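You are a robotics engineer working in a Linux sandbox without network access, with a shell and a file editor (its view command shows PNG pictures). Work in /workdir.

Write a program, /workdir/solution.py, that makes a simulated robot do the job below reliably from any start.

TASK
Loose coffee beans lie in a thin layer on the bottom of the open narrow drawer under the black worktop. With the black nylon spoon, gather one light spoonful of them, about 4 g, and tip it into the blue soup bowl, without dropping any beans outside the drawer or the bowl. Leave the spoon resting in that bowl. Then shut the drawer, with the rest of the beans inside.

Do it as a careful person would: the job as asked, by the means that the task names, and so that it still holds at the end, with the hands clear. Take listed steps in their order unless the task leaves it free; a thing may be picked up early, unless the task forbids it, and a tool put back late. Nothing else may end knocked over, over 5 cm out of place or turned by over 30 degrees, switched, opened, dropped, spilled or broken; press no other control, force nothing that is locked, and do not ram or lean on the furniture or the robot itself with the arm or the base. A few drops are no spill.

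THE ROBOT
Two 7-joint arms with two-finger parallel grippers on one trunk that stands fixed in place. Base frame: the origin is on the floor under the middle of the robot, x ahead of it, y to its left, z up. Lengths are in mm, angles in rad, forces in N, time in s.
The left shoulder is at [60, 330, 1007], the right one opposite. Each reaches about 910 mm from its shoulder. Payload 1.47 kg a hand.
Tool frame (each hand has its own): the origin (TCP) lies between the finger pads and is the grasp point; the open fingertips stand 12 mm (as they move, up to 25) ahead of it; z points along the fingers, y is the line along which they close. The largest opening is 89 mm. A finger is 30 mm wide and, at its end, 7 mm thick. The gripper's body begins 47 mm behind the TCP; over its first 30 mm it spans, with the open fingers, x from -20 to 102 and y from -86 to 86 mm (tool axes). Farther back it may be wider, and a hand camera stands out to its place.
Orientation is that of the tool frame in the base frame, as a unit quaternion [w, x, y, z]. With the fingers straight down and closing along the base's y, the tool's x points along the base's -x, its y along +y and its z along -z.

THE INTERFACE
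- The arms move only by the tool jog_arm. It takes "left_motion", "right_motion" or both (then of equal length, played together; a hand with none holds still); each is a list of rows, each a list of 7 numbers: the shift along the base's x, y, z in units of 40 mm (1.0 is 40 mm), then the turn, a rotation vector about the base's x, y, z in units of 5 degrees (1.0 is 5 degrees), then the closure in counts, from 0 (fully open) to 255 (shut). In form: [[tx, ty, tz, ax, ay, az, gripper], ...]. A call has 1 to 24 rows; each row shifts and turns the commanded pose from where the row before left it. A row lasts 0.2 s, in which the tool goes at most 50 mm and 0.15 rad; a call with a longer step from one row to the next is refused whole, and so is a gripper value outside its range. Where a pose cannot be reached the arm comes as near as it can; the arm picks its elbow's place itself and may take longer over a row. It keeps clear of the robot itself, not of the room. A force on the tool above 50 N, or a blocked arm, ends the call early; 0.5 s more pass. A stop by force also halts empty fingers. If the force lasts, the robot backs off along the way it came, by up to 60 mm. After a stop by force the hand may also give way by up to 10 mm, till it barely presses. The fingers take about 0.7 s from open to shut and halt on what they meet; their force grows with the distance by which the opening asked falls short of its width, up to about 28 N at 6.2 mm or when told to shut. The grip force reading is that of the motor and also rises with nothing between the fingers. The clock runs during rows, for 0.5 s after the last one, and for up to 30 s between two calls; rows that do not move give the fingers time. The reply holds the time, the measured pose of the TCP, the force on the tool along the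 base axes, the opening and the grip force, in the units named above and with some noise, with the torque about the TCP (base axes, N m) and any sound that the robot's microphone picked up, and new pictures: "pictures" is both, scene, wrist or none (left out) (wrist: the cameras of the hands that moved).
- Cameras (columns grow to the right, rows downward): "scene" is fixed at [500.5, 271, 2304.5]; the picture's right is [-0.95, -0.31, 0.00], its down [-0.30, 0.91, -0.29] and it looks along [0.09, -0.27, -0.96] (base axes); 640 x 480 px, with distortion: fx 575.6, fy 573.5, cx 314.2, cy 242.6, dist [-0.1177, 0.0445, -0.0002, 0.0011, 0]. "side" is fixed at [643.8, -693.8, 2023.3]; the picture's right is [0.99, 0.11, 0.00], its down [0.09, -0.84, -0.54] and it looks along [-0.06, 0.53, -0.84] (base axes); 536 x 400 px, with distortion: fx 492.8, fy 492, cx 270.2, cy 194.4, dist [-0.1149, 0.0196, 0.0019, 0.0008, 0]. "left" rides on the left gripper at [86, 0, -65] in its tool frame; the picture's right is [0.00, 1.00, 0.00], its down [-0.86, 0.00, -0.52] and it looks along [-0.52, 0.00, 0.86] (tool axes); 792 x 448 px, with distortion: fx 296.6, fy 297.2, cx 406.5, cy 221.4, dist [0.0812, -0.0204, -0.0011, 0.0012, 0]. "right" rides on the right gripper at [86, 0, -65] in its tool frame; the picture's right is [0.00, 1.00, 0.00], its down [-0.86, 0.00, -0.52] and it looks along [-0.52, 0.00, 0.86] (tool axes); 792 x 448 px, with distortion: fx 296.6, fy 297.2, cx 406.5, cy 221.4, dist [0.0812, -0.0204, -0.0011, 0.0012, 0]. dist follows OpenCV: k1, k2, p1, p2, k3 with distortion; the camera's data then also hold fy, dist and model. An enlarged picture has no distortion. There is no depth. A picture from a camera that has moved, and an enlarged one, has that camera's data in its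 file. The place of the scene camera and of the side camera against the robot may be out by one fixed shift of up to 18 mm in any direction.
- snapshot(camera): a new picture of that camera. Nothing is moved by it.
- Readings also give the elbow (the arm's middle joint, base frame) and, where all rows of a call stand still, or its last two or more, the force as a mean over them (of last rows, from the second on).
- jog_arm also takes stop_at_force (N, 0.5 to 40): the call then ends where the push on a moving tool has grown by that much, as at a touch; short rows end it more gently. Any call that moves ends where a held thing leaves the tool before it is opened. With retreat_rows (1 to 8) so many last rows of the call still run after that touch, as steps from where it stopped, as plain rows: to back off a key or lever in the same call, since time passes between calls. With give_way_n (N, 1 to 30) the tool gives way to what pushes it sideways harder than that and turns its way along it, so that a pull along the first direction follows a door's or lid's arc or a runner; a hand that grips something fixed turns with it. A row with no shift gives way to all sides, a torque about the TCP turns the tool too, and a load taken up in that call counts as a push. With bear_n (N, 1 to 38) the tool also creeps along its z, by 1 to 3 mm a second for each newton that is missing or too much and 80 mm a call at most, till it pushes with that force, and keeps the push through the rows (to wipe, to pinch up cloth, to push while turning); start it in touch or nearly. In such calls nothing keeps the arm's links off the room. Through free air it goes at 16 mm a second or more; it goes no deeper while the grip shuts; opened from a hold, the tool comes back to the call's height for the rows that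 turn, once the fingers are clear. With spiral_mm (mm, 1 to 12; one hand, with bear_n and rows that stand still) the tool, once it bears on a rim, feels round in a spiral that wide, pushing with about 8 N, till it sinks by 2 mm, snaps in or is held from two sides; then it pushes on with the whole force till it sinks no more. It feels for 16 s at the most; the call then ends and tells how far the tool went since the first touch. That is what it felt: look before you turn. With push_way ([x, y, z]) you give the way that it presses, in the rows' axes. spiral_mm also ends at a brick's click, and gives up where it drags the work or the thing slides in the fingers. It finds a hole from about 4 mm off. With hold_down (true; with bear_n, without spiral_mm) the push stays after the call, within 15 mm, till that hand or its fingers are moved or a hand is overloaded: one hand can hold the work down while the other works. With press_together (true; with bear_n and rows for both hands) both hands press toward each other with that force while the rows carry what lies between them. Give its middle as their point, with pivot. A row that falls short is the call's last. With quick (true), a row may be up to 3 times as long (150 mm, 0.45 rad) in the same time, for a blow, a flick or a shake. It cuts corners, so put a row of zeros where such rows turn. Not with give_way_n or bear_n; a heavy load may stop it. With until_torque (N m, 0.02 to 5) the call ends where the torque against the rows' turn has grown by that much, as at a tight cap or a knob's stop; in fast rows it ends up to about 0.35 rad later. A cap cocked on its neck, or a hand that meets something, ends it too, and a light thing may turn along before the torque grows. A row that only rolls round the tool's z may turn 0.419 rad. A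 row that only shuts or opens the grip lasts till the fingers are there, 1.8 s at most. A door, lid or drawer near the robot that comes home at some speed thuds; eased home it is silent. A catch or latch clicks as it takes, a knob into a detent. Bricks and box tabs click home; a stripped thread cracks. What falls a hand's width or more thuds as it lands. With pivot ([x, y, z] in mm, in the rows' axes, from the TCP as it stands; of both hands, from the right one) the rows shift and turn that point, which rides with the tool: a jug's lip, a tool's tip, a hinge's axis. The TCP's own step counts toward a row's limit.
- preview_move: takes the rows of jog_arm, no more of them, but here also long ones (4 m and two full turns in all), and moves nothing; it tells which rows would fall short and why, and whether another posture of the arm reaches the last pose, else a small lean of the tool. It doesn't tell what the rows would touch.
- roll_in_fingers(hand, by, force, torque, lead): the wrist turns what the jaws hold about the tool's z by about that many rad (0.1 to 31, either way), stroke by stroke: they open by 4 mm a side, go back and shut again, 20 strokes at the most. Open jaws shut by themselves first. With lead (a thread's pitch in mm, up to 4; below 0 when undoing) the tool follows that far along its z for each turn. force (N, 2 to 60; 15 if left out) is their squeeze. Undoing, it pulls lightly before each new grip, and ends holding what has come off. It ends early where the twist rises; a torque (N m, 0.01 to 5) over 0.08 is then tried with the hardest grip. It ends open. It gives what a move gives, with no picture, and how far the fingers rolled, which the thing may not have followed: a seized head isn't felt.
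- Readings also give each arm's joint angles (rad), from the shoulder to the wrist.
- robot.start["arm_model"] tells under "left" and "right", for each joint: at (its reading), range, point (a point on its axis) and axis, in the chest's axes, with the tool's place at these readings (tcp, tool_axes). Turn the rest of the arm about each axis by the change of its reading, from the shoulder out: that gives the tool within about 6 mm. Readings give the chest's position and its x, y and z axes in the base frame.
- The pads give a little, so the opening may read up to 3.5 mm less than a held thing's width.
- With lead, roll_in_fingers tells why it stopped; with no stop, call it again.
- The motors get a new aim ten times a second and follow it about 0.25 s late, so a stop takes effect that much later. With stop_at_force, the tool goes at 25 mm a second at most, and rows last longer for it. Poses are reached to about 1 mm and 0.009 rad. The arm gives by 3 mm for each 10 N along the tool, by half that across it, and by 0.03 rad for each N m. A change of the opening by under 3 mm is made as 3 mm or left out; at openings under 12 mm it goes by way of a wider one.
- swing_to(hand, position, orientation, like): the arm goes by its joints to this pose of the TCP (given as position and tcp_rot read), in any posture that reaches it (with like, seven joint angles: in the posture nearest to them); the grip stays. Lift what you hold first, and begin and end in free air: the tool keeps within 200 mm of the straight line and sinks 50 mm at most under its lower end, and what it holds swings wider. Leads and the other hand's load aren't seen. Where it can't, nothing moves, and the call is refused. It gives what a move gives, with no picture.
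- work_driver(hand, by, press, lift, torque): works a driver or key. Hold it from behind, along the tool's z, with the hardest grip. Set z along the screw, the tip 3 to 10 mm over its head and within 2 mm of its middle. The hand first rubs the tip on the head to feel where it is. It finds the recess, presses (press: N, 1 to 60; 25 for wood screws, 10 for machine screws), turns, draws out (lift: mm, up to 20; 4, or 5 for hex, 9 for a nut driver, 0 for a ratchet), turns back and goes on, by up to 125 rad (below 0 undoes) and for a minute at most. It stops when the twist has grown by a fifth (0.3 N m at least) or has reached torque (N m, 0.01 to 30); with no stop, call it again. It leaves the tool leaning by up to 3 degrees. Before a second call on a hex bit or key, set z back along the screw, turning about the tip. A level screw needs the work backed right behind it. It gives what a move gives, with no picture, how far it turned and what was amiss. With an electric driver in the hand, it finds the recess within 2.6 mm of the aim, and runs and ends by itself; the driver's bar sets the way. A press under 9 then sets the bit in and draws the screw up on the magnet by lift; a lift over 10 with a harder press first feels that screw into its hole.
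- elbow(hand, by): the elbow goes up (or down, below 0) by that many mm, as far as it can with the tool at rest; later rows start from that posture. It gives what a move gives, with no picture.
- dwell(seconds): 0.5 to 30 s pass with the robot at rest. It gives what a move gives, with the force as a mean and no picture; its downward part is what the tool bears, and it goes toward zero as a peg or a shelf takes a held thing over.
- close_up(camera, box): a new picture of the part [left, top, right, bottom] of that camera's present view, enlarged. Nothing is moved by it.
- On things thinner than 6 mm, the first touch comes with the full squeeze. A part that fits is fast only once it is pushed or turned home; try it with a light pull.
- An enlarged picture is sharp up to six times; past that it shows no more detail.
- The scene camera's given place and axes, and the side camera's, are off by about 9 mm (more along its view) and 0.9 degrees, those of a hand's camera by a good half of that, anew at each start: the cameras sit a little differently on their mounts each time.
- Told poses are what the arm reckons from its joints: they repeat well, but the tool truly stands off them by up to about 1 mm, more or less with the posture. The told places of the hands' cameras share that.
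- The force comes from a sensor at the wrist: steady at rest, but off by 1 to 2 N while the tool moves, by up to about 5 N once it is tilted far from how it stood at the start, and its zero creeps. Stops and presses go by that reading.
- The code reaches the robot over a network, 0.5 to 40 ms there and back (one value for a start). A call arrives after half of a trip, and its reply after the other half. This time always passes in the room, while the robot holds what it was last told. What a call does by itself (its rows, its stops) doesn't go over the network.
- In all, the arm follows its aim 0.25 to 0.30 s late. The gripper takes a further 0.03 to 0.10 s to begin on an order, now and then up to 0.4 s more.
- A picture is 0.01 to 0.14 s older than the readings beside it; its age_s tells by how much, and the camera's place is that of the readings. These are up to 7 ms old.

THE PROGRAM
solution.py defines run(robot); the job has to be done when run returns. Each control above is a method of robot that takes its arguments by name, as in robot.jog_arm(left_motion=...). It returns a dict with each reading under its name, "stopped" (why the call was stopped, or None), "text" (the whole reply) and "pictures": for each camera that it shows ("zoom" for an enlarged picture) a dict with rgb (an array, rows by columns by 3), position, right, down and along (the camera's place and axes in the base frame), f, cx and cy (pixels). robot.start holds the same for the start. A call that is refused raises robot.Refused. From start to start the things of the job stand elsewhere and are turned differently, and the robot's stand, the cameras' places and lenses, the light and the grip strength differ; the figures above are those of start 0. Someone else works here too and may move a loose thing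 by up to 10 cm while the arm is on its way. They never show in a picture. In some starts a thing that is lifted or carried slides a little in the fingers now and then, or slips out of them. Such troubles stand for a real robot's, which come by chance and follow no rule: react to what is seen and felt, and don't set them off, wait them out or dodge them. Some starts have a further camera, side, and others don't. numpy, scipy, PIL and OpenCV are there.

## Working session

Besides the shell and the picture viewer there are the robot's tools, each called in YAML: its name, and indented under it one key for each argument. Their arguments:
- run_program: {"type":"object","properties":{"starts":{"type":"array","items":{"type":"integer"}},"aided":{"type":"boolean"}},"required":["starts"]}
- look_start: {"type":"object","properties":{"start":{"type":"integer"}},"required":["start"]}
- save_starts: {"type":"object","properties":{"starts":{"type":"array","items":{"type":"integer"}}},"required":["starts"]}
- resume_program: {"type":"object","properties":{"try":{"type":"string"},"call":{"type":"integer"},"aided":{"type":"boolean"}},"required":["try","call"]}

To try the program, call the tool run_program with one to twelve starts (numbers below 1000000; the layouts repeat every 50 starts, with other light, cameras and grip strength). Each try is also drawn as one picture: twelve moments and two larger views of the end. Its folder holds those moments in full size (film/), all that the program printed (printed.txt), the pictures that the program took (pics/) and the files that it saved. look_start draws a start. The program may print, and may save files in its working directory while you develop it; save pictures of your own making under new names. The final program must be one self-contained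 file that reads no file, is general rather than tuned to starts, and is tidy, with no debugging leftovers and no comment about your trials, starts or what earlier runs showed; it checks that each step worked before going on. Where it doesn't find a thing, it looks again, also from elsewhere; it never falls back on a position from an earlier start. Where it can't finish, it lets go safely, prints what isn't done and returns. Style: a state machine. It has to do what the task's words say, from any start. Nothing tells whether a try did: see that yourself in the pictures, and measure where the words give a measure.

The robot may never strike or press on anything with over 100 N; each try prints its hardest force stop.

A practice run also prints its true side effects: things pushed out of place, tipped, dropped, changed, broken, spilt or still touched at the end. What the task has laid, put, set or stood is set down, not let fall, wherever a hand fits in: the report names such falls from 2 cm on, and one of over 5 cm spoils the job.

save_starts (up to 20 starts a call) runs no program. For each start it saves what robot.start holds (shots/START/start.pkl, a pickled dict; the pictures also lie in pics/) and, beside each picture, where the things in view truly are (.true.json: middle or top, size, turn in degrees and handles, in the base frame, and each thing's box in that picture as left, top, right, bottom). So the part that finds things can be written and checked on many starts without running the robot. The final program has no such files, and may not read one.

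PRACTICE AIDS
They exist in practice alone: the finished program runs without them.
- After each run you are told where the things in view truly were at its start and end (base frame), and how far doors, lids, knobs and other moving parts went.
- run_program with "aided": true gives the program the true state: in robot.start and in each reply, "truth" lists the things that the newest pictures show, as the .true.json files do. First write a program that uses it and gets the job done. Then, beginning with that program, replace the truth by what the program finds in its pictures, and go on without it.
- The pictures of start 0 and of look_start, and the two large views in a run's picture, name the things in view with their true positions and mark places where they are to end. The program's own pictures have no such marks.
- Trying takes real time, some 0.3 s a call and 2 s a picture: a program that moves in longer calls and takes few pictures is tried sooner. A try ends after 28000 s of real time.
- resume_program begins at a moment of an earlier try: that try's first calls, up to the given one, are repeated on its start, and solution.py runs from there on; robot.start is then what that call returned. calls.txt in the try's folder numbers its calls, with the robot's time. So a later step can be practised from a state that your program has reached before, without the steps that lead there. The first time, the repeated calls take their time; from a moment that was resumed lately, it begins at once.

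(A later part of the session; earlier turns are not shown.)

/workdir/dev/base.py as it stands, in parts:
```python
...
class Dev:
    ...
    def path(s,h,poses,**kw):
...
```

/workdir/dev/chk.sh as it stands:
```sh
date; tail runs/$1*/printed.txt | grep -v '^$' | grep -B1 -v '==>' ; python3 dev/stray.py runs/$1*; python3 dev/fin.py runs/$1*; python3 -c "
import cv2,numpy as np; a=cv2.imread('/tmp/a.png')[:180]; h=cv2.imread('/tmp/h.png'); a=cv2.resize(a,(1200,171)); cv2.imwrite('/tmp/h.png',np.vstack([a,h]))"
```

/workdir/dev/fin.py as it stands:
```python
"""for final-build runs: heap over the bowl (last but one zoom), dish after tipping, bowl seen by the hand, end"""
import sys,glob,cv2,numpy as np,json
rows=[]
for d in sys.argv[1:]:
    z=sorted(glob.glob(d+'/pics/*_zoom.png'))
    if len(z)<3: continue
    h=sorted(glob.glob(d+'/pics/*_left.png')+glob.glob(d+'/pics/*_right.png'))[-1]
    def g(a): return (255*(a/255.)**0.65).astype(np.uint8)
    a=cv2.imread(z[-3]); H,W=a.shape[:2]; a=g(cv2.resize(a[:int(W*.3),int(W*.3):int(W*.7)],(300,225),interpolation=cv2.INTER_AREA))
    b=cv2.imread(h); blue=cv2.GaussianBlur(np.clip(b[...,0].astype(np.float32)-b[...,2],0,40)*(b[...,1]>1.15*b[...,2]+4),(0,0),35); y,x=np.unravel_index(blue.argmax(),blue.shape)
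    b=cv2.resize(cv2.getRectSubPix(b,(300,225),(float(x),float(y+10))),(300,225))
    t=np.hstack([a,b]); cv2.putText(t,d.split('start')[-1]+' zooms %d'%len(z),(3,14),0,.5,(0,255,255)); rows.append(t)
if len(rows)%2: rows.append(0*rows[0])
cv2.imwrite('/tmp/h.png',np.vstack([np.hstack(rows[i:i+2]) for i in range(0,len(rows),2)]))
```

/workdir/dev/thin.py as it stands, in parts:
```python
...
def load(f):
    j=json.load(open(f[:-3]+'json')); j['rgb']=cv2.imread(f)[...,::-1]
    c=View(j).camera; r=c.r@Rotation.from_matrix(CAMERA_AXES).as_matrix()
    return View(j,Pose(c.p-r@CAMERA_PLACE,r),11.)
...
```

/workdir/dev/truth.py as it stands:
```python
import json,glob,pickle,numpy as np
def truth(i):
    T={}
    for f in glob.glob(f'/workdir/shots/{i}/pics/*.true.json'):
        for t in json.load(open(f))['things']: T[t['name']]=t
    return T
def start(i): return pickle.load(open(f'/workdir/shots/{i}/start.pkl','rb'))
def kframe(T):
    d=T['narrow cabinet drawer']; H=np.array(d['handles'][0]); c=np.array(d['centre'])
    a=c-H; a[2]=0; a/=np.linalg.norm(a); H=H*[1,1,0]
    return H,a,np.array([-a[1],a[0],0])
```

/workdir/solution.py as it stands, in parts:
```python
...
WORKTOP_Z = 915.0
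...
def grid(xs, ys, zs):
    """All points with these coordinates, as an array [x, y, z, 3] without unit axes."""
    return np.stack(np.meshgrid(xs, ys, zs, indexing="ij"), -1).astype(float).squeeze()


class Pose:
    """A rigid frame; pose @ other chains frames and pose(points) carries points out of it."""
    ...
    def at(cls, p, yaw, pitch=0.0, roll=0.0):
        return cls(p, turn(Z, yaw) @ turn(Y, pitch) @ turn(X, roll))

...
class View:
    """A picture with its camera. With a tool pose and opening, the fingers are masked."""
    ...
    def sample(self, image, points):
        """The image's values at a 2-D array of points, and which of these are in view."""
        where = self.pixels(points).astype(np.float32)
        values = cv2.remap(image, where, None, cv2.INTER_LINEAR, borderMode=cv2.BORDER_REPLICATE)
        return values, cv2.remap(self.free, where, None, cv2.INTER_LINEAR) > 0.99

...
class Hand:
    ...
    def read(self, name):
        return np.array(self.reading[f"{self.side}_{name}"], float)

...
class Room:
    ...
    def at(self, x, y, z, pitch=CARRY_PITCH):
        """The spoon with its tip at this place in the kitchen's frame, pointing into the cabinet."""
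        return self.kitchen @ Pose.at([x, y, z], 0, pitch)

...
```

View /tmp/m.png

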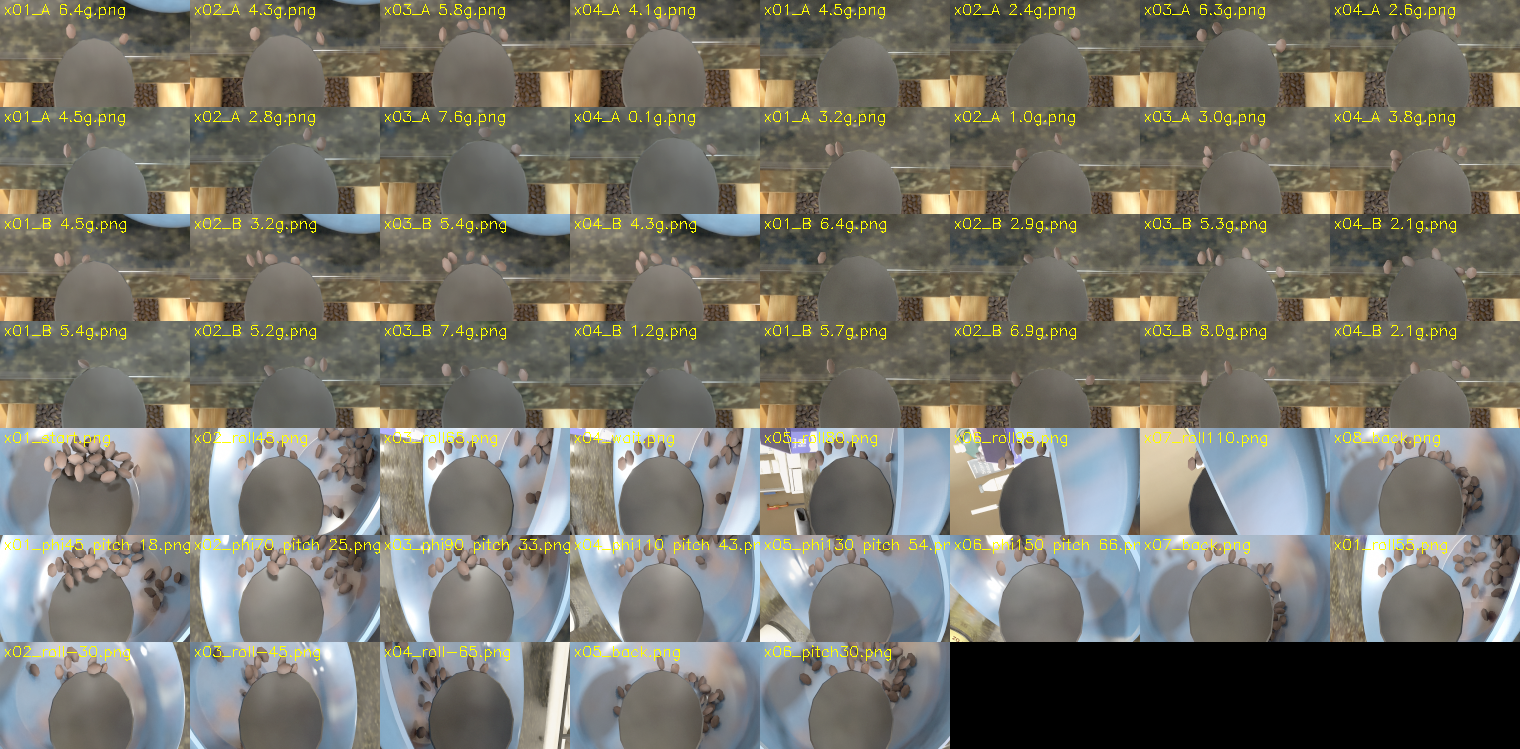

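run_program:
  starts: [117888,557086,535710,544453,510456,928058,797535,138528,900611,898519,639546,118843]

```text
start 117888: the program ran to its end; ended at 272 s after 146 calls; force stops 0; side effects: none; picture: runs/107_start117888/film.png
truly, at the start (base frame, mm): nylon spoon middle [691.0, -54.0, 919.0], turned -11.0 degrees; narrow cabinet drawer middle [393.0, -237.0, 767.0], slid to 420.0 (shut 0.0, open 430.0); soup bowl middle [749.0, -353.0, 943.0], turned -19.0 degrees
truly, at the end (base frame, mm): nylon spoon middle [715.0, -323.0, 962.0], turned -132.0 degrees; narrow cabinet drawer middle [810.0, -283.0, 767.0], slid to -0.0 (shut 0.0, open 430.0); soup bowl middle [749.0, -355.0, 943.0], turned -21.0 degrees; dishwasher start button middle [590.0, -47.0, 805.0], slid to -0.0 (shut 0.0, open 2.0); dishwasher dry button middle [594.0, -13.0, 805.0], slid to -0.0 (shut 0.0, open 2.0); dishwasher cycle button middle [597.0, 17.0, 812.0], slid to -0.0 (shut 0.0, open 2.0); front left burner knob middle [510.0, -591.0, 842.0], turned to 0.0 degrees (shut 0.0, open 200.0); sign slider middle [607.0, 156.0, 599.0], slid to -0.0 (shut 0.0, open 88.0)
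truly, parts that move: narrow cabinet drawer slides from 0 (shut) to 430 (open) mm: 420 at the start, -0 to 420 on the way, -0 at the end; dishwasher start button slides from 0 (shut) to 2 (open) mm: -0 at the start, -0 to -0 on the way, -0 at the end; dishwasher dry button slides from 0 (shut) to 2 (open) mm: -0 at the start, -0 to -0 on the way, -0 at the end; dishwasher cycle button slides from 0 (shut) to 2 (open) mm: -0 at the start, -0 to -0 on the way, -0 at the end; front left burner knob turns from 0 (shut) to 200 (open) degrees: 0 at the start, 0 to 0 on the way, 0 at the end; foil box lid turns from 0 (shut) to 130 (open) degrees: 58 at the start, 58 to 58 on the way, 58 at the end; sign slider slides from 0 (shut) to 88 (open) mm: -0 at the start, -0 to -0 on the way, -0 at the end; back left burner knob turns from 0 (shut) to 200 (open) degrees: 0 at the start, 0 to 0 on the way, 0 at the end

start 557086: the program ran to its end; ended at 280 s after 148 calls; force stops 0; side effects: none; picture: runs/107_start557086/film.png
truly, at the start (base frame, mm): nylon spoon middle [715.0, -5.0, 919.0], turned 5.0 degrees; narrow cabinet drawer middle [415.0, -199.0, 767.0], slid to 420.0 (shut 0.0, open 430.0); soup bowl middle [811.0, -249.0, 943.0], turned 21.0 degrees
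truly, at the end (base frame, mm): nylon spoon middle [771.0, -223.0, 964.0], turned -132.0 degrees; narrow cabinet drawer middle [835.0, -193.0, 767.0], slid to -0.0 (shut 0.0, open 430.0); soup bowl middle [810.0, -250.0, 943.0], turned 19.0 degrees; dishwasher start button middle [587.0, 14.0, 805.0], slid to -0.0 (shut 0.0, open 2.0); dishwasher dry button middle [586.0, 48.0, 805.0], slid to -0.0 (shut 0.0, open 2.0); dishwasher cycle button middle [586.0, 78.0, 812.0], slid to -0.0 (shut 0.0, open 2.0); front left burner knob middle [576.0, -536.0, 842.0], turned to 0.0 degrees (shut 0.0, open 200.0); sign slider middle [577.0, 217.0, 599.0], slid to -0.0 (shut 0.0, open 88.0)
truly, parts that move: narrow cabinet drawer slides from 0 (shut) to 430 (open) mm: 420 at the start, -0 to 420 on the way, -0 at the end; dishwasher cycle button slides from 0 (shut) to 2 (open) mm: -0 at the start, -0 to -0 on the way, -0 at the end; dishwasher dry button slides from 0 (shut) to 2 (open) mm: -0 at the start, -0 to -0 on the way, -0 at the end; dishwasher start button slides from 0 (shut) to 2 (open) mm: -0 at the start, -0 to -0 on the way, -0 at the end; front left burner knob turns from 0 (shut) to 200 (open) degrees: 0 at the start, 0 to 0 on the way, 0 at the end; foil box lid turns from 0 (shut) to 130 (open) degrees: 58 at the start, 58 to 58 on the way, 58 at the end; sign slider slides from 0 (shut) to 88 (open) mm: -0 at the start, -0 to -0 on the way, -0 at the end; back left burner knob turns from 0 (shut) to 200 (open) degrees: 0 at the start, 0 to 0 on the way, 0 at the end

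start 535710: the program ran to its end; ended at 158 s after 79 calls; force stops 0; side effects: none; picture: runs/107_start535710/film.png
truly, at the start (base frame, mm): nylon spoon middle [758.0, 251.0, 919.0], turned -162.0 degrees; narrow cabinet drawer middle [387.0, -221.0, 767.0], slid to 420.0 (shut 0.0, open 430.0); soup bowl middle [649.0, -282.0, 943.0], turned 2.0 degrees
truly, at the end (base frame, mm): nylon spoon middle [612.0, -244.0, 965.0], turned -134.0 degrees; narrow cabinet drawer middle [806.0, -252.0, 767.0], slid to -0.0 (shut 0.0, open 430.0); soup bowl middle [649.0, -282.0, 943.0], turned 2.0 degrees; dishwasher start button middle [577.0, -24.0, 805.0], slid to -0.0 (shut 0.0, open 2.0); dishwasher dry button middle [579.0, 10.0, 805.0], slid to -0.0 (shut 0.0, open 2.0); front left burner knob middle [517.0, -571.0, 842.0], turned to 0.0 degrees (shut 0.0, open 200.0); sign slider middle [586.0, 180.0, 599.0], slid to -0.0 (shut 0.0, open 88.0)
truly, parts that move: narrow cabinet drawer slides from 0 (shut) to 430 (open) mm: 420 at the start, -0 to 420 on the way, -0 at the end; dishwasher cycle button slides from 0 (shut) to 2 (open) mm: -0 at the start, -0 to -0 on the way, -0 at the end; dishwasher dry button slides from 0 (shut) to 2 (open) mm: -0 at the start, -0 to -0 on the way, -0 at the end; dishwasher start button slides from 0 (shut) to 2 (open) mm: -0 at the start, -0 to -0 on the way, -0 at the end; front left burner knob turns from 0 (shut) to 200 (open) degrees: 0 at the start, 0 to 0 on the way, 0 at the end; sign slider slides from 0 (shut) to 88 (open) mm: -0 at the start, -0 to -0 on the way, -0 at the end; back left burner knob turns from 0 (shut) to 200 (open) degrees: 0 at the start, 0 to 0 on the way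, 0 at the end; narrow cabinet door turns from 0 (shut) to 100 (open) degrees: 0 at the start, 0 to 0 on the way, 0 at the end

start 544453: the program ran to its end; ended at 231 s after 107 calls; force stops 0; side effects: none; picture: runs/107_start544453/film.png
truly, at the start (base frame, mm): nylon spoon middle [841.0, 386.0, 919.0], turned -139.0 degrees; narrow cabinet drawer middle [424.0, -128.0, 767.0], slid to 420.0 (shut 0.0, open 430.0); soup bowl middle [790.0, 36.0, 943.0], turned 101.0 degrees
truly, at the end (base frame, mm): nylon spoon middle [745.0, 53.0, 963.0], turned -115.0 degrees; narrow cabinet drawer middle [844.0, -111.0, 767.0], slid to -0.0 (shut 0.0, open 430.0); soup bowl middle [790.0, 36.0, 943.0], turned 102.0 degrees; dishwasher start button middle [590.0, 89.0, 805.0], slid to -0.0 (shut 0.0, open 2.0); dishwasher cycle button middle [588.0, 153.0, 812.0], slid to -0.0 (shut 0.0, open 2.0); front left burner knob middle [593.0, -461.0, 842.0], turned to 0.0 degrees (shut 0.0, open 200.0); sign slider middle [576.0, 293.0, 599.0], slid to -0.0 (shut 0.0, open 88.0)
truly, parts that move: narrow cabinet drawer slides from 0 (shut) to 430 (open) mm: 420 at the start, -0 to 420 on the way, -0 at the end; dishwasher cycle button slides from 0 (shut) to 2 (open) mm: -0 at the start, -0 to -0 on the way, -0 at the end; dishwasher dry button slides from 0 (shut) to 2 (open) mm: -0 at the start, -0 to -0 on the way, -0 at the end; dishwasher start button slides from 0 (shut) to 2 (open) mm: -0 at the start, -0 to -0 on the way, -0 at the end; front left burner knob turns from 0 (shut) to 200 (open) degrees: 0 at the start, 0 to 0 on the way, 0 at the end; foil box lid turns from 0 (shut) to 130 (open) degrees: 58 at the start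, 58 to 58 on the way, 58 at the end; sign slider slides from 0 (shut) to 88 (open) mm: -0 at the start, -0 to -0 on the way, -0 at the end; back left burner knob turns from 0 (shut) to 200 (open) degrees: 0 at the start, 0 to 0 on the way, 0 at the end

start 510456: the program ran to its end; ended at 179 s after 86 calls; force stops 0; side effects: none; picture: runs/107_start510456/film.png
truly, at the start (base frame, mm): nylon spoon middle [781.0, 243.0, 919.0], turned -42.0 degrees; narrow cabinet drawer middle [427.0, -95.0, 767.0], slid to 420.0 (shut 0.0, open 430.0); soup bowl middle [757.0, -125.0, 943.0], turned 139.0 degrees
truly, at the end (base frame, mm): nylon spoon middle [719.0, -97.0, 964.0], turned -121.0 degrees; narrow cabinet drawer middle [846.0, -61.0, 767.0], slid to -0.0 (shut 0.0, open 430.0); soup bowl middle [757.0, -125.0, 943.0], turned 139.0 degrees; front left burner knob middle [610.0, -421.0, 842.0], turned to 0.0 degrees (shut 0.0, open 200.0); sign slider middle [562.0, 332.0, 599.0], slid to -0.0 (shut 0.0, open 88.0)
truly, parts that move: narrow cabinet drawer slides from 0 (shut) to 430 (open) mm: 420 at the start, -0 to 420 on the way, -0 at the end; dishwasher cycle button slides from 0 (shut) to 2 (open) mm: -0 at the start, -0 to -0 on the way, -0 at the end; dishwasher dry button slides from 0 (shut) to 2 (open) mm: -0 at the start, -0 to -0 on the way, -0 at the end; dishwasher start button slides from 0 (shut) to 2 (open) mm: -0 at the start, -0 to -0 on the way, -0 at the end; front left burner knob turns from 0 (shut) to 200 (open) degrees: 0 at the start, 0 to 0 on the way, 0 at the end; foil box lid turns from 0 (shut) to 130 (open) degrees: 58 at the start, 58 to 58 on the way, 58 at the end; sign slider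 slides from 0 (shut) to 88 (open) mm: -0 at the start, -0 to -0 on the way, -0 at the end; back left burner knob turns from 0 (shut) to 200 (open) degrees: 0 at the start, 0 to 0 on the way, 0 at the end

start 928058: the program ran to its end; ended at 219 s after 114 calls; force stops 0; side effects: none; picture: runs/107_start928058/film.png
truly, at the start (base frame, mm): nylon spoon middle [723.0, 231.0, 919.0], turned -14.0 degrees; narrow cabinet drawer middle [441.0, -47.0, 767.0], slid to 420.0 (shut 0.0, open 430.0); soup bowl middle [832.0, -55.0, 943.0], turned -117.0 degrees
truly, at the end (base frame, mm): nylon spoon middle [788.0, -32.0, 964.0], turned -116.0 degrees; narrow cabinet drawer middle [859.0, -94.0, 767.0], slid to -0.0 (shut 0.0, open 430.0); soup bowl middle [832.0, -55.0, 943.0], turned -117.0 degrees; dishwasher start button middle [639.0, 143.0, 805.0], slid to -0.0 (shut 0.0, open 2.0); dishwasher dry button middle [642.0, 177.0, 805.0], slid to -0.0 (shut 0.0, open 2.0); dishwasher cycle button middle [646.0, 206.0, 812.0], slid to -0.0 (shut 0.0, open 2.0); front left burner knob middle [558.0, -402.0, 842.0], turned to 0.0 degrees (shut 0.0, open 200.0); sign slider middle [655.0, 346.0, 599.0], slid to -0.0 (shut 0.0, open 88.0)
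truly, parts that move: narrow cabinet drawer slides from 0 (shut) to 430 (open) mm: 420 at the start, -0 to 420 on the way, -0 at the end; dishwasher start button slides from 0 (shut) to 2 (open) mm: -0 at the start, -0 to -0 on the way, -0 at the end; dishwasher dry button slides from 0 (shut) to 2 (open) mm: -0 at the start, -0 to -0 on the way, -0 at the end; dishwasher cycle button slides from 0 (shut) to 2 (open) mm: -0 at the start, -0 to -0 on the way, -0 at the end; front left burner knob turns from 0 (shut) to 200 (open) degrees: 0 at the start, 0 to 0 on the way, 0 at the end; foil box lid turns from 0 (shut) to 130 (open) degrees: 58 at the start, 58 to 58 on the way, 58 at the end; sign slider slides from 0 (shut) to 88 (open) mm: -0 at the start, -0 to -0 on the way, -0 at the end; back left burner knob turns from 0 (shut) to 200 (open) degrees: 0 at the start, 0 to 0 on the way, 0 at the end

start 797535: the program ran to its end; ended at 192 s after 93 calls; force stops 0; side effects: none; picture: runs/107_start797535/film.png
truly, at the start (base frame, mm): nylon spoon middle [875.0, 362.0, 919.0], turned 21.0 degrees; narrow cabinet drawer middle [414.0, -145.0, 767.0], slid to 420.0 (shut 0.0, open 430.0); soup bowl middle [766.0, 36.0, 943.0], turned 9.0 degrees
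truly, at the end (base frame, mm): nylon spoon middle [721.0, 53.0, 964.0], turned -118.0 degrees; narrow cabinet drawer middle [833.0, -119.0, 767.0], slid to -0.0 (shut 0.0, open 430.0); soup bowl middle [766.0, 36.0, 943.0], turned 9.0 degrees; dishwasher start button middle [575.0, 76.0, 805.0], slid to -0.0 (shut 0.0, open 2.0); dishwasher cycle button middle [571.0, 140.0, 812.0], slid to -0.0 (shut 0.0, open 2.0); front left burner knob middle [589.0, -474.0, 842.0], turned to 0.0 degrees (shut 0.0, open 200.0); sign slider middle [557.0, 279.0, 599.0], slid to -0.0 (shut 0.0, open 88.0)
truly, parts that move: narrow cabinet drawer slides from 0 (shut) to 430 (open) mm: 420 at the start, -0 to 420 on the way, -0 at the end; dishwasher cycle button slides from 0 (shut) to 2 (open) mm: -0 at the start, -0 to -0 on the way, -0 at the end; dishwasher dry button slides from 0 (shut) to 2 (open) mm: -0 at the start, -0 to -0 on the way, -0 at the end; dishwasher start button slides from 0 (shut) to 2 (open) mm: -0 at the start, -0 to -0 on the way, -0 at the end; front left burner knob turns from 0 (shut) to 200 (open) degrees: 0 at the start, 0 to 0 on the way, 0 at the end; foil box lid turns from 0 (shut) to 130 (open) degrees: 58 at the start, 58 to 58 on the way, 58 at the end; sign slider slides from 0 (shut) to 88 (open) mm: -0 at the start, -0 to -0 on the way, -0 at the end; back left burner knob turns from 0 (shut) to 200 (open) degrees: 0 at the start, 0 to 0 on the way, 0 at the end

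start 138528: the program ran to its end; ended at 234 s after 118 calls; force stops 0; side effects: none; picture: runs/107_start138528/film.png
truly, at the start (base frame, mm): nylon spoon middle [748.0, 231.0, 919.0], turned 161.0 degrees; narrow cabinet drawer middle [393.0, -223.0, 767.0], slid to 420.0 (shut 0.0, open 430.0); soup bowl middle [740.0, -83.0, 943.0], turned 172.0 degrees
truly, at the end (base frame, mm): nylon spoon middle [696.0, -54.0, 965.0], turned -115.0 degrees; narrow cabinet drawer middle [813.0, -244.0, 767.0], slid to -0.0 (shut 0.0, open 430.0); soup bowl middle [740.0, -83.0, 943.0], turned 172.0 degrees; dishwasher start button middle [578.0, -22.0, 805.0], slid to -0.0 (shut 0.0, open 2.0); dishwasher dry button middle [580.0, 12.0, 805.0], slid to -0.0 (shut 0.0, open 2.0); dishwasher cycle button middle [581.0, 42.0, 812.0], slid to -0.0 (shut 0.0, open 2.0); front left burner knob middle [532.0, -570.0, 842.0], turned to 0.0 degrees (shut 0.0, open 200.0); sign slider middle [582.0, 182.0, 599.0], slid to -0.0 (shut 0.0, open 88.0)
truly, parts that move: narrow cabinet drawer slides from 0 (shut) to 430 (open) mm: 420 at the start, -0 to 420 on the way, -0 at the end; dishwasher cycle button slides from 0 (shut) to 2 (open) mm: -0 at the start, -0 to -0 on the way, -0 at the end; dishwasher dry button slides from 0 (shut) to 2 (open) mm: -0 at the start, -0 to -0 on the way, -0 at the end; dishwasher start button slides from 0 (shut) to 2 (open) mm: -0 at the start, -0 to -0 on the way, -0 at the end; front left burner knob turns from 0 (shut) to 200 (open) degrees: 0 at the start, 0 to 0 on the way, 0 at the end; sign slider slides from 0 (shut) to 88 (open) mm: -0 at the start, -0 to -0 on the way, -0 at the end; back left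 burner knob turns from 0 (shut) to 200 (open) degrees: 0 at the start, 0 to 0 on the way, 0 at the end; narrow cabinet door turns from 0 (shut) to 100 (open) degrees: 0 at the start, 0 to 0 on the way, 0 at the end

start 900611: the program ran to its end; ended at 185 s after 90 calls; force stops 0; side effects: none; picture: runs/107_start900611/film.png
truly, at the start (base frame, mm): nylon spoon middle [688.0, 131.0, 919.0], turned -173.0 degrees; narrow cabinet drawer middle [419.0, -128.0, 767.0], slid to 420.0 (shut 0.0, open 430.0); soup bowl middle [715.0, -181.0, 943.0], turned -163.0 degrees; dishwasher cycle button middle [587.0, 151.0, 812.0], slid to -0.0 (shut 0.0, open 2.0)
truly, at the end (base frame, mm): nylon spoon middle [677.0, -153.0, 963.0], turned -130.0 degrees; narrow cabinet drawer middle [839.0, -118.0, 767.0], slid to -0.0 (shut 0.0, open 430.0); soup bowl middle [715.0, -181.0, 943.0], turned -163.0 degrees; dishwasher start button middle [589.0, 87.0, 805.0], slid to -0.0 (shut 0.0, open 2.0); dishwasher cycle button middle [587.0, 151.0, 812.0], slid to -0.0 (shut 0.0, open 2.0); front left burner knob middle [583.0, -464.0, 842.0], turned to 0.0 degrees (shut 0.0, open 200.0); sign slider middle [578.0, 290.0, 599.0], slid to -0.0 (shut 0.0, open 88.0)
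truly, parts that move: narrow cabinet drawer slides from 0 (shut) to 430 (open) mm: 420 at the start, -0 to 420 on the way, -0 at the end; dishwasher cycle button slides from 0 (shut) to 2 (open) mm: -0 at the start, -0 to -0 on the way, -0 at the end; dishwasher start button slides from 0 (shut) to 2 (open) mm: -0 at the start, -0 to -0 on the way, -0 at the end; dishwasher dry button slides from 0 (shut) to 2 (open) mm: -0 at the start, -0 to -0 on the way, -0 at the end; front left burner knob turns from 0 (shut) to 200 (open) degrees: 0 at the start, 0 to 0 on the way, 0 at the end; foil box lid turns from 0 (shut) to 130 (open) degrees: 58 at the start, 58 to 58 on the way, 58 at the end; sign slider slides from 0 (shut) to 88 (open) mm: -0 at the start, -0 to -0 on the way, -0 at the end; back left burner knob turns from 0 (shut) to 200 (open) degrees: 0 at the start, 0 to 0 on the way, 0 at the end

start 898519: the program ran to its end; ended at 219 s after 113 calls; force stops 0; side effects: none; picture: runs/107_start898519/film.png
truly, at the start (base frame, mm): nylon spoon middle [696.0, 6.0, 919.0], turned 151.0 degrees; narrow cabinet drawer middle [388.0, -190.0, 767.0], slid to 420.0 (shut 0.0, open 430.0); soup bowl middle [707.0, -136.0, 943.0], turned -43.0 degrees; dishwasher cycle button middle [560.0, 86.0, 812.0], slid to -0.0 (shut 0.0, open 2.0); dishwasher dry button middle [560.0, 56.0, 805.0], slid to -0.0 (shut 0.0, open 2.0); dishwasher start button middle [561.0, 22.0, 805.0], slid to -0.0 (shut 0.0, open 2.0)
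truly, at the end (base frame, mm): nylon spoon middle [671.0, -106.0, 962.0], turned -126.0 degrees; narrow cabinet drawer middle [808.0, -186.0, 767.0], slid to -0.0 (shut 0.0, open 430.0); soup bowl middle [707.0, -136.0, 943.0], turned -43.0 degrees; dishwasher start button middle [561.0, 22.0, 805.0], slid to -0.0 (shut 0.0, open 2.0); dishwasher dry button middle [560.0, 56.0, 805.0], slid to -0.0 (shut 0.0, open 2.0); dishwasher cycle button middle [560.0, 86.0, 812.0], slid to -0.0 (shut 0.0, open 2.0); front left burner knob middle [546.0, -528.0, 842.0], turned to 0.0 degrees (shut 0.0, open 200.0); sign slider middle [553.0, 226.0, 599.0], slid to -0.0 (shut 0.0, open 88.0)
truly, parts that move: narrow cabinet drawer slides from 0 (shut) to 430 (open) mm: 420 at the start, -0 to 420 on the way, -0 at the end; dishwasher cycle button slides from 0 (shut) to 2 (open) mm: -0 at the start, -0 to -0 on the way, -0 at the end; dishwasher dry button slides from 0 (shut) to 2 (open) mm: -0 at the start, -0 to -0 on the way, -0 at the end; dishwasher start button slides from 0 (shut) to 2 (open) mm: -0 at the start, -0 to -0 on the way, -0 at the end; front left burner knob turns from 0 (shut) to 200 (open) degrees: 0 at the start, 0 to 0 on the way, 0 at the end; foil box lid turns from 0 (shut) to 130 (open) degrees: 58 at the start, 58 to 58 on the way, 58 at the end; sign slider slides from 0 (shut) to 88 (open) mm: -0 at the start, -0 to -0 on the way, -0 at the end; back left burner knob turns from 0 (shut) to 200 (open) degrees: 0 at the start, 0 to 0 on the way, 0 at the end

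start 639546: the program ran to its end; ended at 259 s after 125 calls; force stops 0; side effects: none; picture: runs/107_start639546/film.png
truly, at the start (base frame, mm): nylon spoon middle [736.0, 27.0, 919.0], turned -16.0 degrees; narrow cabinet drawer middle [424.0, -171.0, 767.0], slid to 420.0 (shut 0.0, open 430.0); soup bowl middle [749.0, -210.0, 943.0], turned -34.0 degrees
truly, at the end (base frame, mm): nylon spoon middle [711.0, -182.0, 964.0], turned -132.0 degrees; narrow cabinet drawer middle [844.0, -165.0, 767.0], slid to -0.0 (shut 0.0, open 430.0); soup bowl middle [749.0, -210.0, 943.0], turned -34.0 degrees; dishwasher start button middle [596.0, 42.0, 805.0], slid to -0.0 (shut 0.0, open 2.0); dishwasher dry button middle [595.0, 76.0, 805.0], slid to -0.0 (shut 0.0, open 2.0); dishwasher cycle button middle [595.0, 106.0, 812.0], slid to -0.0 (shut 0.0, open 2.0); front left burner knob middle [585.0, -508.0, 842.0], turned to 0.0 degrees (shut 0.0, open 200.0); sign slider middle [587.0, 246.0, 599.0], slid to -0.0 (shut 0.0, open 88.0)
truly, parts that move: narrow cabinet drawer slides from 0 (shut) to 430 (open) mm: 420 at the start, -0 to 420 on the way, -0 at the end; dishwasher cycle button slides from 0 (shut) to 2 (open) mm: -0 at the start, -0 to -0 on the way, -0 at the end; dishwasher dry button slides from 0 (shut) to 2 (open) mm: -0 at the start, -0 to -0 on the way, -0 at the end; dishwasher start button slides from 0 (shut) to 2 (open) mm: -0 at the start, -0 to -0 on the way, -0 at the end; front left burner knob turns from 0 (shut) to 200 (open) degrees: 0 at the start, 0 to 0 on the way, 0 at the end; foil box lid turns from 0 (shut) to 130 (open) degrees: 58 at the start, 58 to 58 on the way, 58 at the end;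 sign slider slides from 0 (shut) to 88 (open) mm: -0 at the start, -0 to -0 on the way, -0 at the end; back left burner knob turns from 0 (shut) to 200 (open) degrees: 0 at the start, 0 to 0 on the way, 0 at the end

start 118843: the program ran to its end; ended at 197 s after 102 calls; force stops 0; side effects: none; picture: runs/107_start118843/film.png
truly, at the start (base frame, mm): nylon spoon middle [617.0, 352.0, 919.0], turned 160.0 degrees; narrow cabinet drawer middle [587.0, -98.0, 767.0], slid to 420.0 (shut 0.0, open 430.0); soup bowl middle [739.0, 239.0, 943.0], turned 132.0 degrees
truly, at the end (base frame, mm): nylon spoon middle [691.0, 249.0, 964.0], turned -93.0 degrees; narrow cabinet drawer middle [913.0, 167.0, 767.0], slid to -0.0 (shut 0.0, open 430.0); soup bowl middle [739.0, 239.0, 943.0], turned 132.0 degrees; dishwasher start button middle [590.0, 175.0, 805.0], slid to -0.0 (shut 0.0, open 2.0); dishwasher cycle button middle [549.0, 225.0, 812.0], slid to -0.0 (shut 0.0, open 2.0); front left burner knob middle [922.0, -263.0, 842.0], turned to 0.0 degrees (shut 0.0, open 200.0); sign slider middle [456.0, 330.0, 599.0], slid to -0.0 (shut 0.0, open 88.0)
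truly, parts that move: narrow cabinet drawer slides from 0 (shut) to 430 (open) mm: 420 at the start, -0 to 420 on the way, -0 at the end; dishwasher cycle button slides from 0 (shut) to 2 (open) mm: -0 at the start, -0 to -0 on the way, -0 at the end; dishwasher dry button slides from 0 (shut) to 2 (open) mm: -0 at the start, -0 to -0 on the way, -0 at the end; dishwasher start button slides from 0 (shut) to 2 (open) mm: -0 at the start, -0 to -0 on the way, -0 at the end; front left burner knob turns from 0 (shut) to 200 (open) degrees: 0 at the start, 0 to 0 on the way, 0 at the end; foil box lid turns from 0 (shut) to 130 (open) degrees: 58 at the start, 58 to 58 on the way, 58 at the end; sign slider slides from 0 (shut) to 88 (open) mm: -0 at the start, -0 to -0 on the way, -0 at the end; back left burner knob turns from 0 (shut) to 200 (open) degrees: 0 at the start, 0 to 0 on the way, 0 at the end
```

```bash
cd /workdir && sh dev/chk.sh 107; for d in runs/107*; do echo -n "$d $(grep close_up $d/calls.txt | tail -3 | cut -d' ' -f1 | tr '\n' ' ') snap $(grep snapshot $d/calls.txt | tail -2 | head -1 | cut -d' ' -f1); "; done
```

```text
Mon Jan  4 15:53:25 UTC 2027
12 runs
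runs/107_start117888 87 93 97  snap 129; runs/107_start118843 69 75 79  snap 68; runs/107_start138528 85 91 95  snap 84; runs/107_start510456 54 60 64  snap 53; runs/107_start535710 46 52 56  snap 45; runs/107_start544453 75 81 85  snap 74; runs/107_start557086 91 97 101  snap 131; runs/107_start639546 93 99 103  snap 92; runs/107_start797535 61 67 71  snap 60; runs/107_start898519 80 86 90  snap 79; runs/107_start900611 58 64 68  snap 57; runs/107_start928058 82 88 92  snap 81; 
```

View /tmp/h.png

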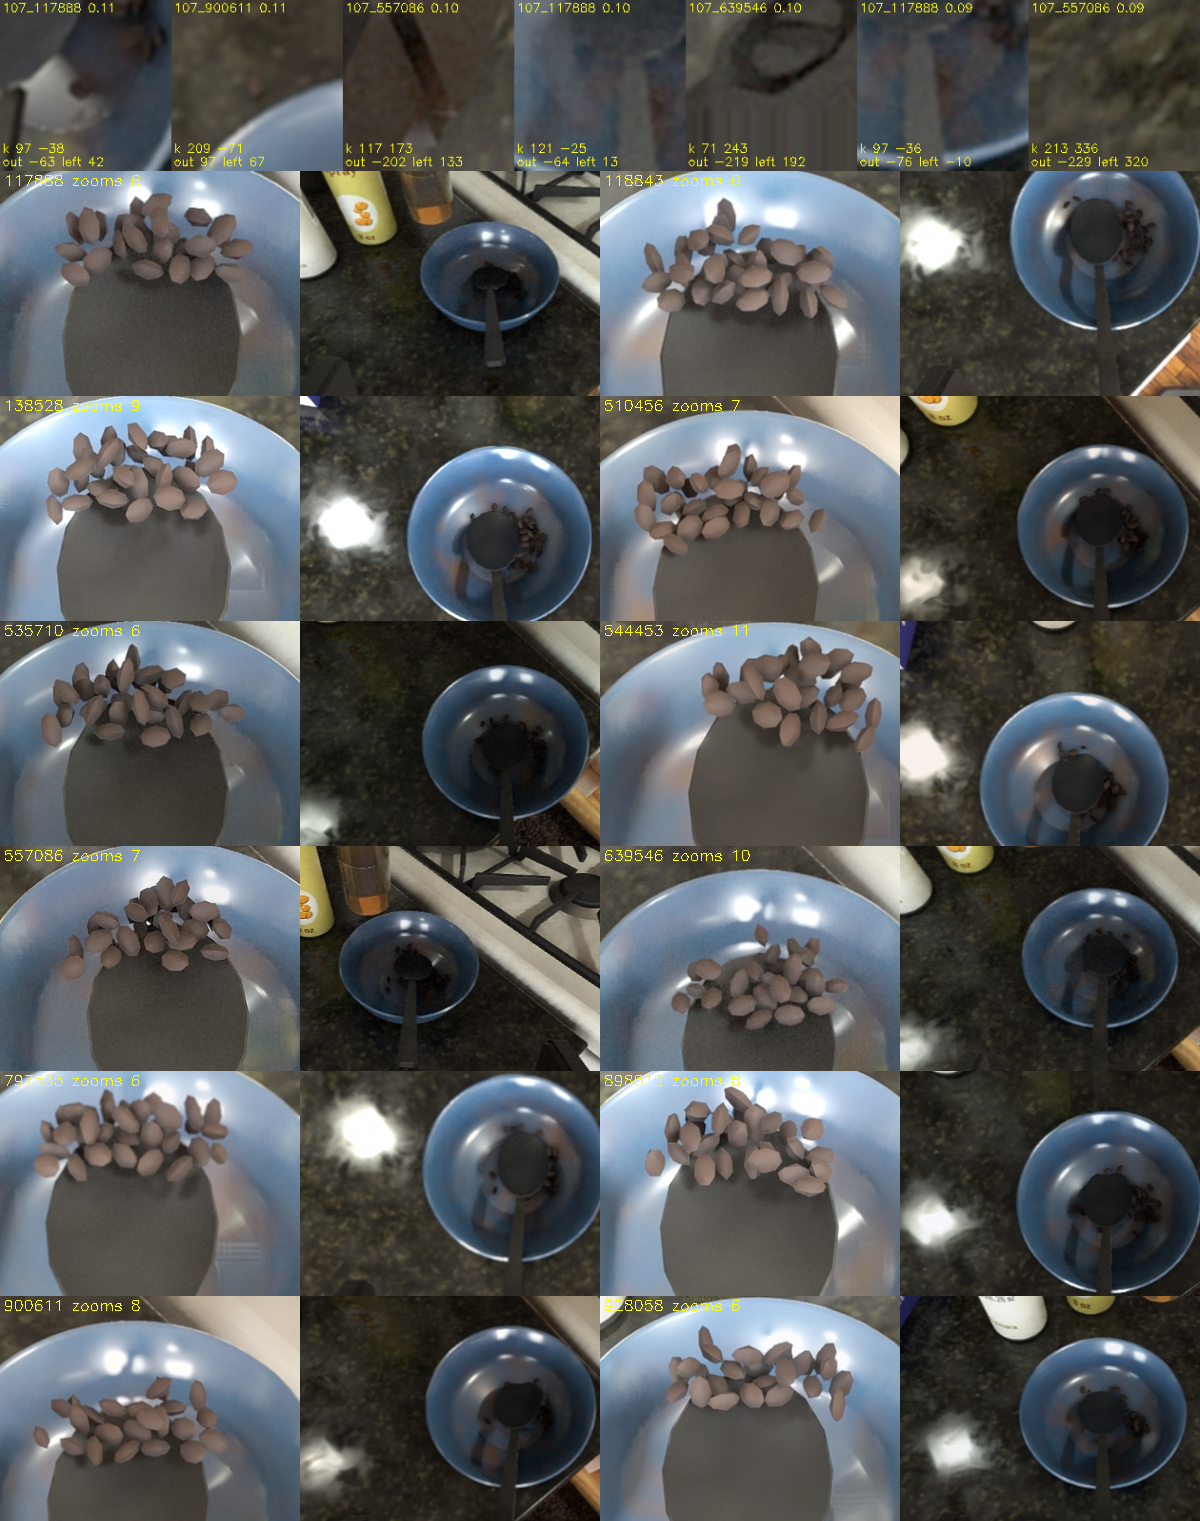

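```bash
cd /workdir && python3 - <<'E'
import sys,glob,json,cv2,numpy as np
sys.path.insert(0,'dev')
exec(open('dev/final_v9.py').read())
from truth import truth,kframe
H,ax,ay=kframe(truth(11)); K=Pose.at(H+420*ax,float(np.degrees(np.arctan2(ax[1],ax[0]))))
ims=[]
for f in sorted(glob.glob('runs/107_start900611/pics/*_left.png')):
    p=json.load(open(f[:-3]+'json')); p['rgb']=cv2.imread(f)[...,::-1]; v=View(p)
    im,seen=v.sample(v.rgb,K(grid(np.arange(259,159,-.5),np.arange(-21,-121,-.5),[WORKTOP_Z])))
    if seen.mean()<.5: continue
    im=(255*(np.clip(im[...,::-1],0,255)/255)**.6).astype(np.uint8).copy(); cv2.putText(im,f.split('/')[-1],(3,12),0,.4,(0,255,255)); ims.append(im)
cv2.imwrite('/tmp/m.png',np.hstack(ims))
E
printf 'def run(robot):\n    pass\n' > solution.py
```

```text
(no output)
```

View /tmp/m.png

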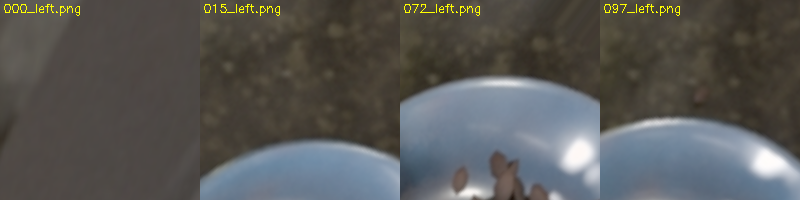

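resume_program:
  try: "runs/107_start535710"
  call: 46

```text
start 535710: the program ran to its end; ended at 87 s after 0 calls; force stops 0; side effects: spilled 5 ml or g; pan spoon is still touched; something was spilt; picture: runs/108_start535710/film.png
truly, at the start (base frame, mm): nylon spoon middle [758.0, 251.0, 919.0], turned -162.0 degrees; narrow cabinet drawer middle [387.0, -221.0, 767.0], slid to 420.0 (shut 0.0, open 430.0); soup bowl middle [649.0, -282.0, 943.0], turned 2.0 degrees
truly, at the end (base frame, mm): nylon spoon middle [580.0, -210.0, 1011.0], turned -136.0 degrees; narrow cabinet drawer middle [387.0, -221.0, 767.0], slid to 420.0 (shut 0.0, open 430.0); soup bowl middle [649.0, -282.0, 943.0], turned 2.0 degrees; dishwasher start button middle [577.0, -24.0, 805.0], slid to -0.0 (shut 0.0, open 2.0); dishwasher dry button middle [579.0, 10.0, 805.0], slid to -0.0 (shut 0.0, open 2.0); dishwasher cycle button middle [582.0, 40.0, 812.0], slid to -0.0 (shut 0.0, open 2.0); sea salt canister middle [959.0, -181.0, 1023.0], turned -136.0 degrees; cooking spray can middle [957.0, -279.0, 1021.0], turned -134.0 degrees; spray can cap middle [957.0, -279.0, 1144.0], turned -134.0 degrees; oil bottle middle [938.0, -372.0, 1021.0], turned -84.0 degrees; front left burner knob middle [517.0, -571.0, 842.0], turned to 0.0 degrees (shut 0.0, open 200.0); lid middle [938.0, -372.0, 1121.0], turned -84.0 degrees
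truly, parts that move: narrow cabinet drawer slides from 0 (shut) to 430 (open) mm: 420 at the start, 420 to 420 on the way, 420 at the end; dishwasher cycle button slides from 0 (shut) to 2 (open) mm: -0 at the start, -0 to -0 on the way, -0 at the end; dishwasher dry button slides from 0 (shut) to 2 (open) mm: -0 at the start, -0 to -0 on the way, -0 at the end; dishwasher start button slides from 0 (shut) to 2 (open) mm: -0 at the start, -0 to -0 on the way, -0 at the end; front left burner knob turns from 0 (shut) to 200 (open) degrees: 0 at the start, 0 to 0 on the way, 0 at the end; sign slider slides from 0 (shut) to 88 (open) mm: -0 at the start, -0 to -0 on the way, -0 at the end; back left burner knob turns from 0 (shut) to 200 (open) degrees: 0 at the start, 0 to 0 on the way, 0 at the end
```

resume_program:
  try: "runs/107_start544453"
  call: 75

```text
start 544453: the program ran to its end; ended at 162 s after 0 calls; force stops 0; side effects: spilled 4 ml or g; pan spoon is still touched; something was spilt; picture: runs/109_start544453/film.png
truly, at the start (base frame, mm): nylon spoon middle [841.0, 386.0, 919.0], turned -139.0 degrees; narrow cabinet drawer middle [424.0, -128.0, 767.0], slid to 420.0 (shut 0.0, open 430.0); soup bowl middle [790.0, 36.0, 943.0], turned 101.0 degrees
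truly, at the end (base frame, mm): nylon spoon middle [698.0, 71.0, 1012.0], turned -112.0 degrees; narrow cabinet drawer middle [424.0, -128.0, 767.0], slid to 420.0 (shut 0.0, open 430.0); soup bowl middle [790.0, 36.0, 943.0], turned 101.0 degrees; dishwasher start button middle [590.0, 89.0, 805.0], slid to -0.0 (shut 0.0, open 2.0); dishwasher cycle button middle [588.0, 153.0, 812.0], slid to -0.0 (shut 0.0, open 2.0); dishwasher dry button middle [589.0, 123.0, 805.0], slid to -0.0 (shut 0.0, open 2.0); sea salt canister middle [988.0, -22.0, 1023.0], turned -130.0 degrees; cooking spray can middle [997.0, -120.0, 1021.0], turned -128.0 degrees; spray can cap middle [997.0, -120.0, 1144.0], turned -128.0 degrees; peppercorn jar middle [1069.0, -35.0, 985.0], turned -88.0 degrees
truly, parts that move: narrow cabinet drawer slides from 0 (shut) to 430 (open) mm: 420 at the start, 420 to 420 on the way, 420 at the end; dishwasher cycle button slides from 0 (shut) to 2 (open) mm: -0 at the start, -0 to -0 on the way, -0 at the end; dishwasher dry button slides from 0 (shut) to 2 (open) mm: -0 at the start, -0 to -0 on the way, -0 at the end; dishwasher start button slides from 0 (shut) to 2 (open) mm: -0 at the start, -0 to -0 on the way, -0 at the end; front left burner knob turns from 0 (shut) to 200 (open) degrees: 0 at the start, 0 to 0 on the way, 0 at the end; foil box lid turns from 0 (shut) to 130 (open) degrees: 58 at the start, 58 to 58 on the way, 58 at the end; sign slider slides from 0 (shut) to 88 (open) mm: -0 at the start, -0 to -0 on the way, -0 at the end; back left burner knob turns from 0 (shut) to 200 (open) degrees: 0 at the start, 0 to 0 on the way, 0 at the end
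```

resume_program:
  try: "runs/107_start510456"
  call: 54

```text
start 510456: the program ran to its end; ended at 109 s after 0 calls; force stops 0; side effects: spilled 4 ml or g; pan spoon is still touched; something was spilt; picture: runs/110_start510456/film.png
truly, at the start (base frame, mm): nylon spoon middle [781.0, 243.0, 919.0], turned -42.0 degrees; narrow cabinet drawer middle [427.0, -95.0, 767.0], slid to 420.0 (shut 0.0, open 430.0); soup bowl middle [757.0, -125.0, 943.0], turned 139.0 degrees
truly, at the end (base frame, mm): nylon spoon middle [672.0, -67.0, 1012.0], turned -123.0 degrees; narrow cabinet drawer middle [427.0, -95.0, 767.0], slid to 420.0 (shut 0.0, open 430.0); soup bowl middle [757.0, -125.0, 943.0], turned 139.0 degrees; dishwasher start button middle [584.0, 129.0, 805.0], slid to -0.0 (shut 0.0, open 2.0); dishwasher dry button middle [581.0, 163.0, 805.0], slid to -0.0 (shut 0.0, open 2.0); dishwasher cycle button middle [579.0, 193.0, 812.0], slid to -0.0 (shut 0.0, open 2.0); sea salt canister middle [986.0, 34.0, 1023.0], turned -127.0 degrees; cooking spray can middle [999.0, -64.0, 1021.0], turned -125.0 degrees; oil bottle middle [995.0, -158.0, 1021.0], turned -75.0 degrees; spray can cap middle [999.0, -64.0, 1144.0], turned -125.0 degrees; lid middle [995.0, -158.0, 1121.0], turned -75.0 degrees; front left burner knob middle [610.0, -421.0, 842.0], turned to 0.0 degrees (shut 0.0, open 200.0); peppercorn jar middle [1067.0, 24.0, 985.0], turned -85.0 degrees
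truly, parts that move: narrow cabinet drawer slides from 0 (shut) to 430 (open) mm: 420 at the start, 420 to 420 on the way, 420 at the end; dishwasher cycle button slides from 0 (shut) to 2 (open) mm: -0 at the start, -0 to -0 on the way, -0 at the end; dishwasher dry button slides from 0 (shut) to 2 (open) mm: -0 at the start, -0 to -0 on the way, -0 at the end; dishwasher start button slides from 0 (shut) to 2 (open) mm: -0 at the start, -0 to -0 on the way, -0 at the end; front left burner knob turns from 0 (shut) to 200 (open) degrees: 0 at the start, 0 to 0 on the way, 0 at the end; foil box lid turns from 0 (shut) to 130 (open) degrees: 58 at the start, 58 to 58 on the way, 58 at the end; sign slider slides from 0 (shut) to 88 (open) mm: -0 at the start, -0 to -0 on the way, -0 at the end; back left burner knob turns from 0 (shut) to 200 (open) degrees: 0 at the start, 0 to 0 on the way, 0 at the end
```

resume_program:
  try: "runs/107_start928058"
  call: 82

```text
start 928058: the program ran to its end; ended at 149 s after 0 calls; force stops 0; side effects: spilled 3 ml or g; pan spoon is still touched; something was spilt; picture: runs/111_start928058/film.png
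truly, at the start (base frame, mm): nylon spoon middle [723.0, 231.0, 919.0], turned -14.0 degrees; narrow cabinet drawer middle [441.0, -47.0, 767.0], slid to 420.0 (shut 0.0, open 430.0); soup bowl middle [832.0, -55.0, 943.0], turned -117.0 degrees
truly, at the end (base frame, mm): nylon spoon middle [743.0, -6.0, 1010.0], turned -117.0 degrees; narrow cabinet drawer middle [441.0, -47.0, 767.0], slid to 420.0 (shut 0.0, open 430.0); soup bowl middle [832.0, -55.0, 943.0], turned -117.0 degrees; dishwasher start button middle [639.0, 143.0, 805.0], slid to -0.0 (shut 0.0, open 2.0); dishwasher dry button middle [642.0, 177.0, 805.0], slid to -0.0 (shut 0.0, open 2.0); dishwasher cycle button middle [646.0, 206.0, 812.0], slid to -0.0 (shut 0.0, open 2.0); sea salt canister middle [1015.0, -28.0, 1023.0], turned -138.0 degrees; cooking spray can middle [1009.0, -126.0, 1021.0], turned -136.0 degrees; spray can cap middle [1009.0, -126.0, 1144.0], turned -136.0 degrees; oil bottle middle [986.0, -218.0, 1021.0], turned -86.0 degrees; lid middle [986.0, -218.0, 1121.0], turned -86.0 degrees; peppercorn jar middle [1092.0, -53.0, 985.0], turned -96.0 degrees
truly, parts that move: narrow cabinet drawer slides from 0 (shut) to 430 (open) mm: 420 at the start, 420 to 420 on the way, 420 at the end; dishwasher start button slides from 0 (shut) to 2 (open) mm: -0 at the start, -0 to -0 on the way, -0 at the end; dishwasher dry button slides from 0 (shut) to 2 (open) mm: -0 at the start, -0 to -0 on the way, -0 at the end; dishwasher cycle button slides from 0 (shut) to 2 (open) mm: -0 at the start, -0 to -0 on the way, -0 at the end; front left burner knob turns from 0 (shut) to 200 (open) degrees: 0 at the start, 0 to 0 on the way, 0 at the end; foil box lid turns from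 0 (shut) to 130 (open) degrees: 58 at the start, 58 to 58 on the way, 58 at the end; sign slider slides from 0 (shut) to 88 (open) mm: -0 at the start, -0 to -0 on the way, -0 at the end; back left burner knob turns from 0 (shut) to 200 (open) degrees: 0 at the start, 0 to 0 on the way, 0 at the end
```

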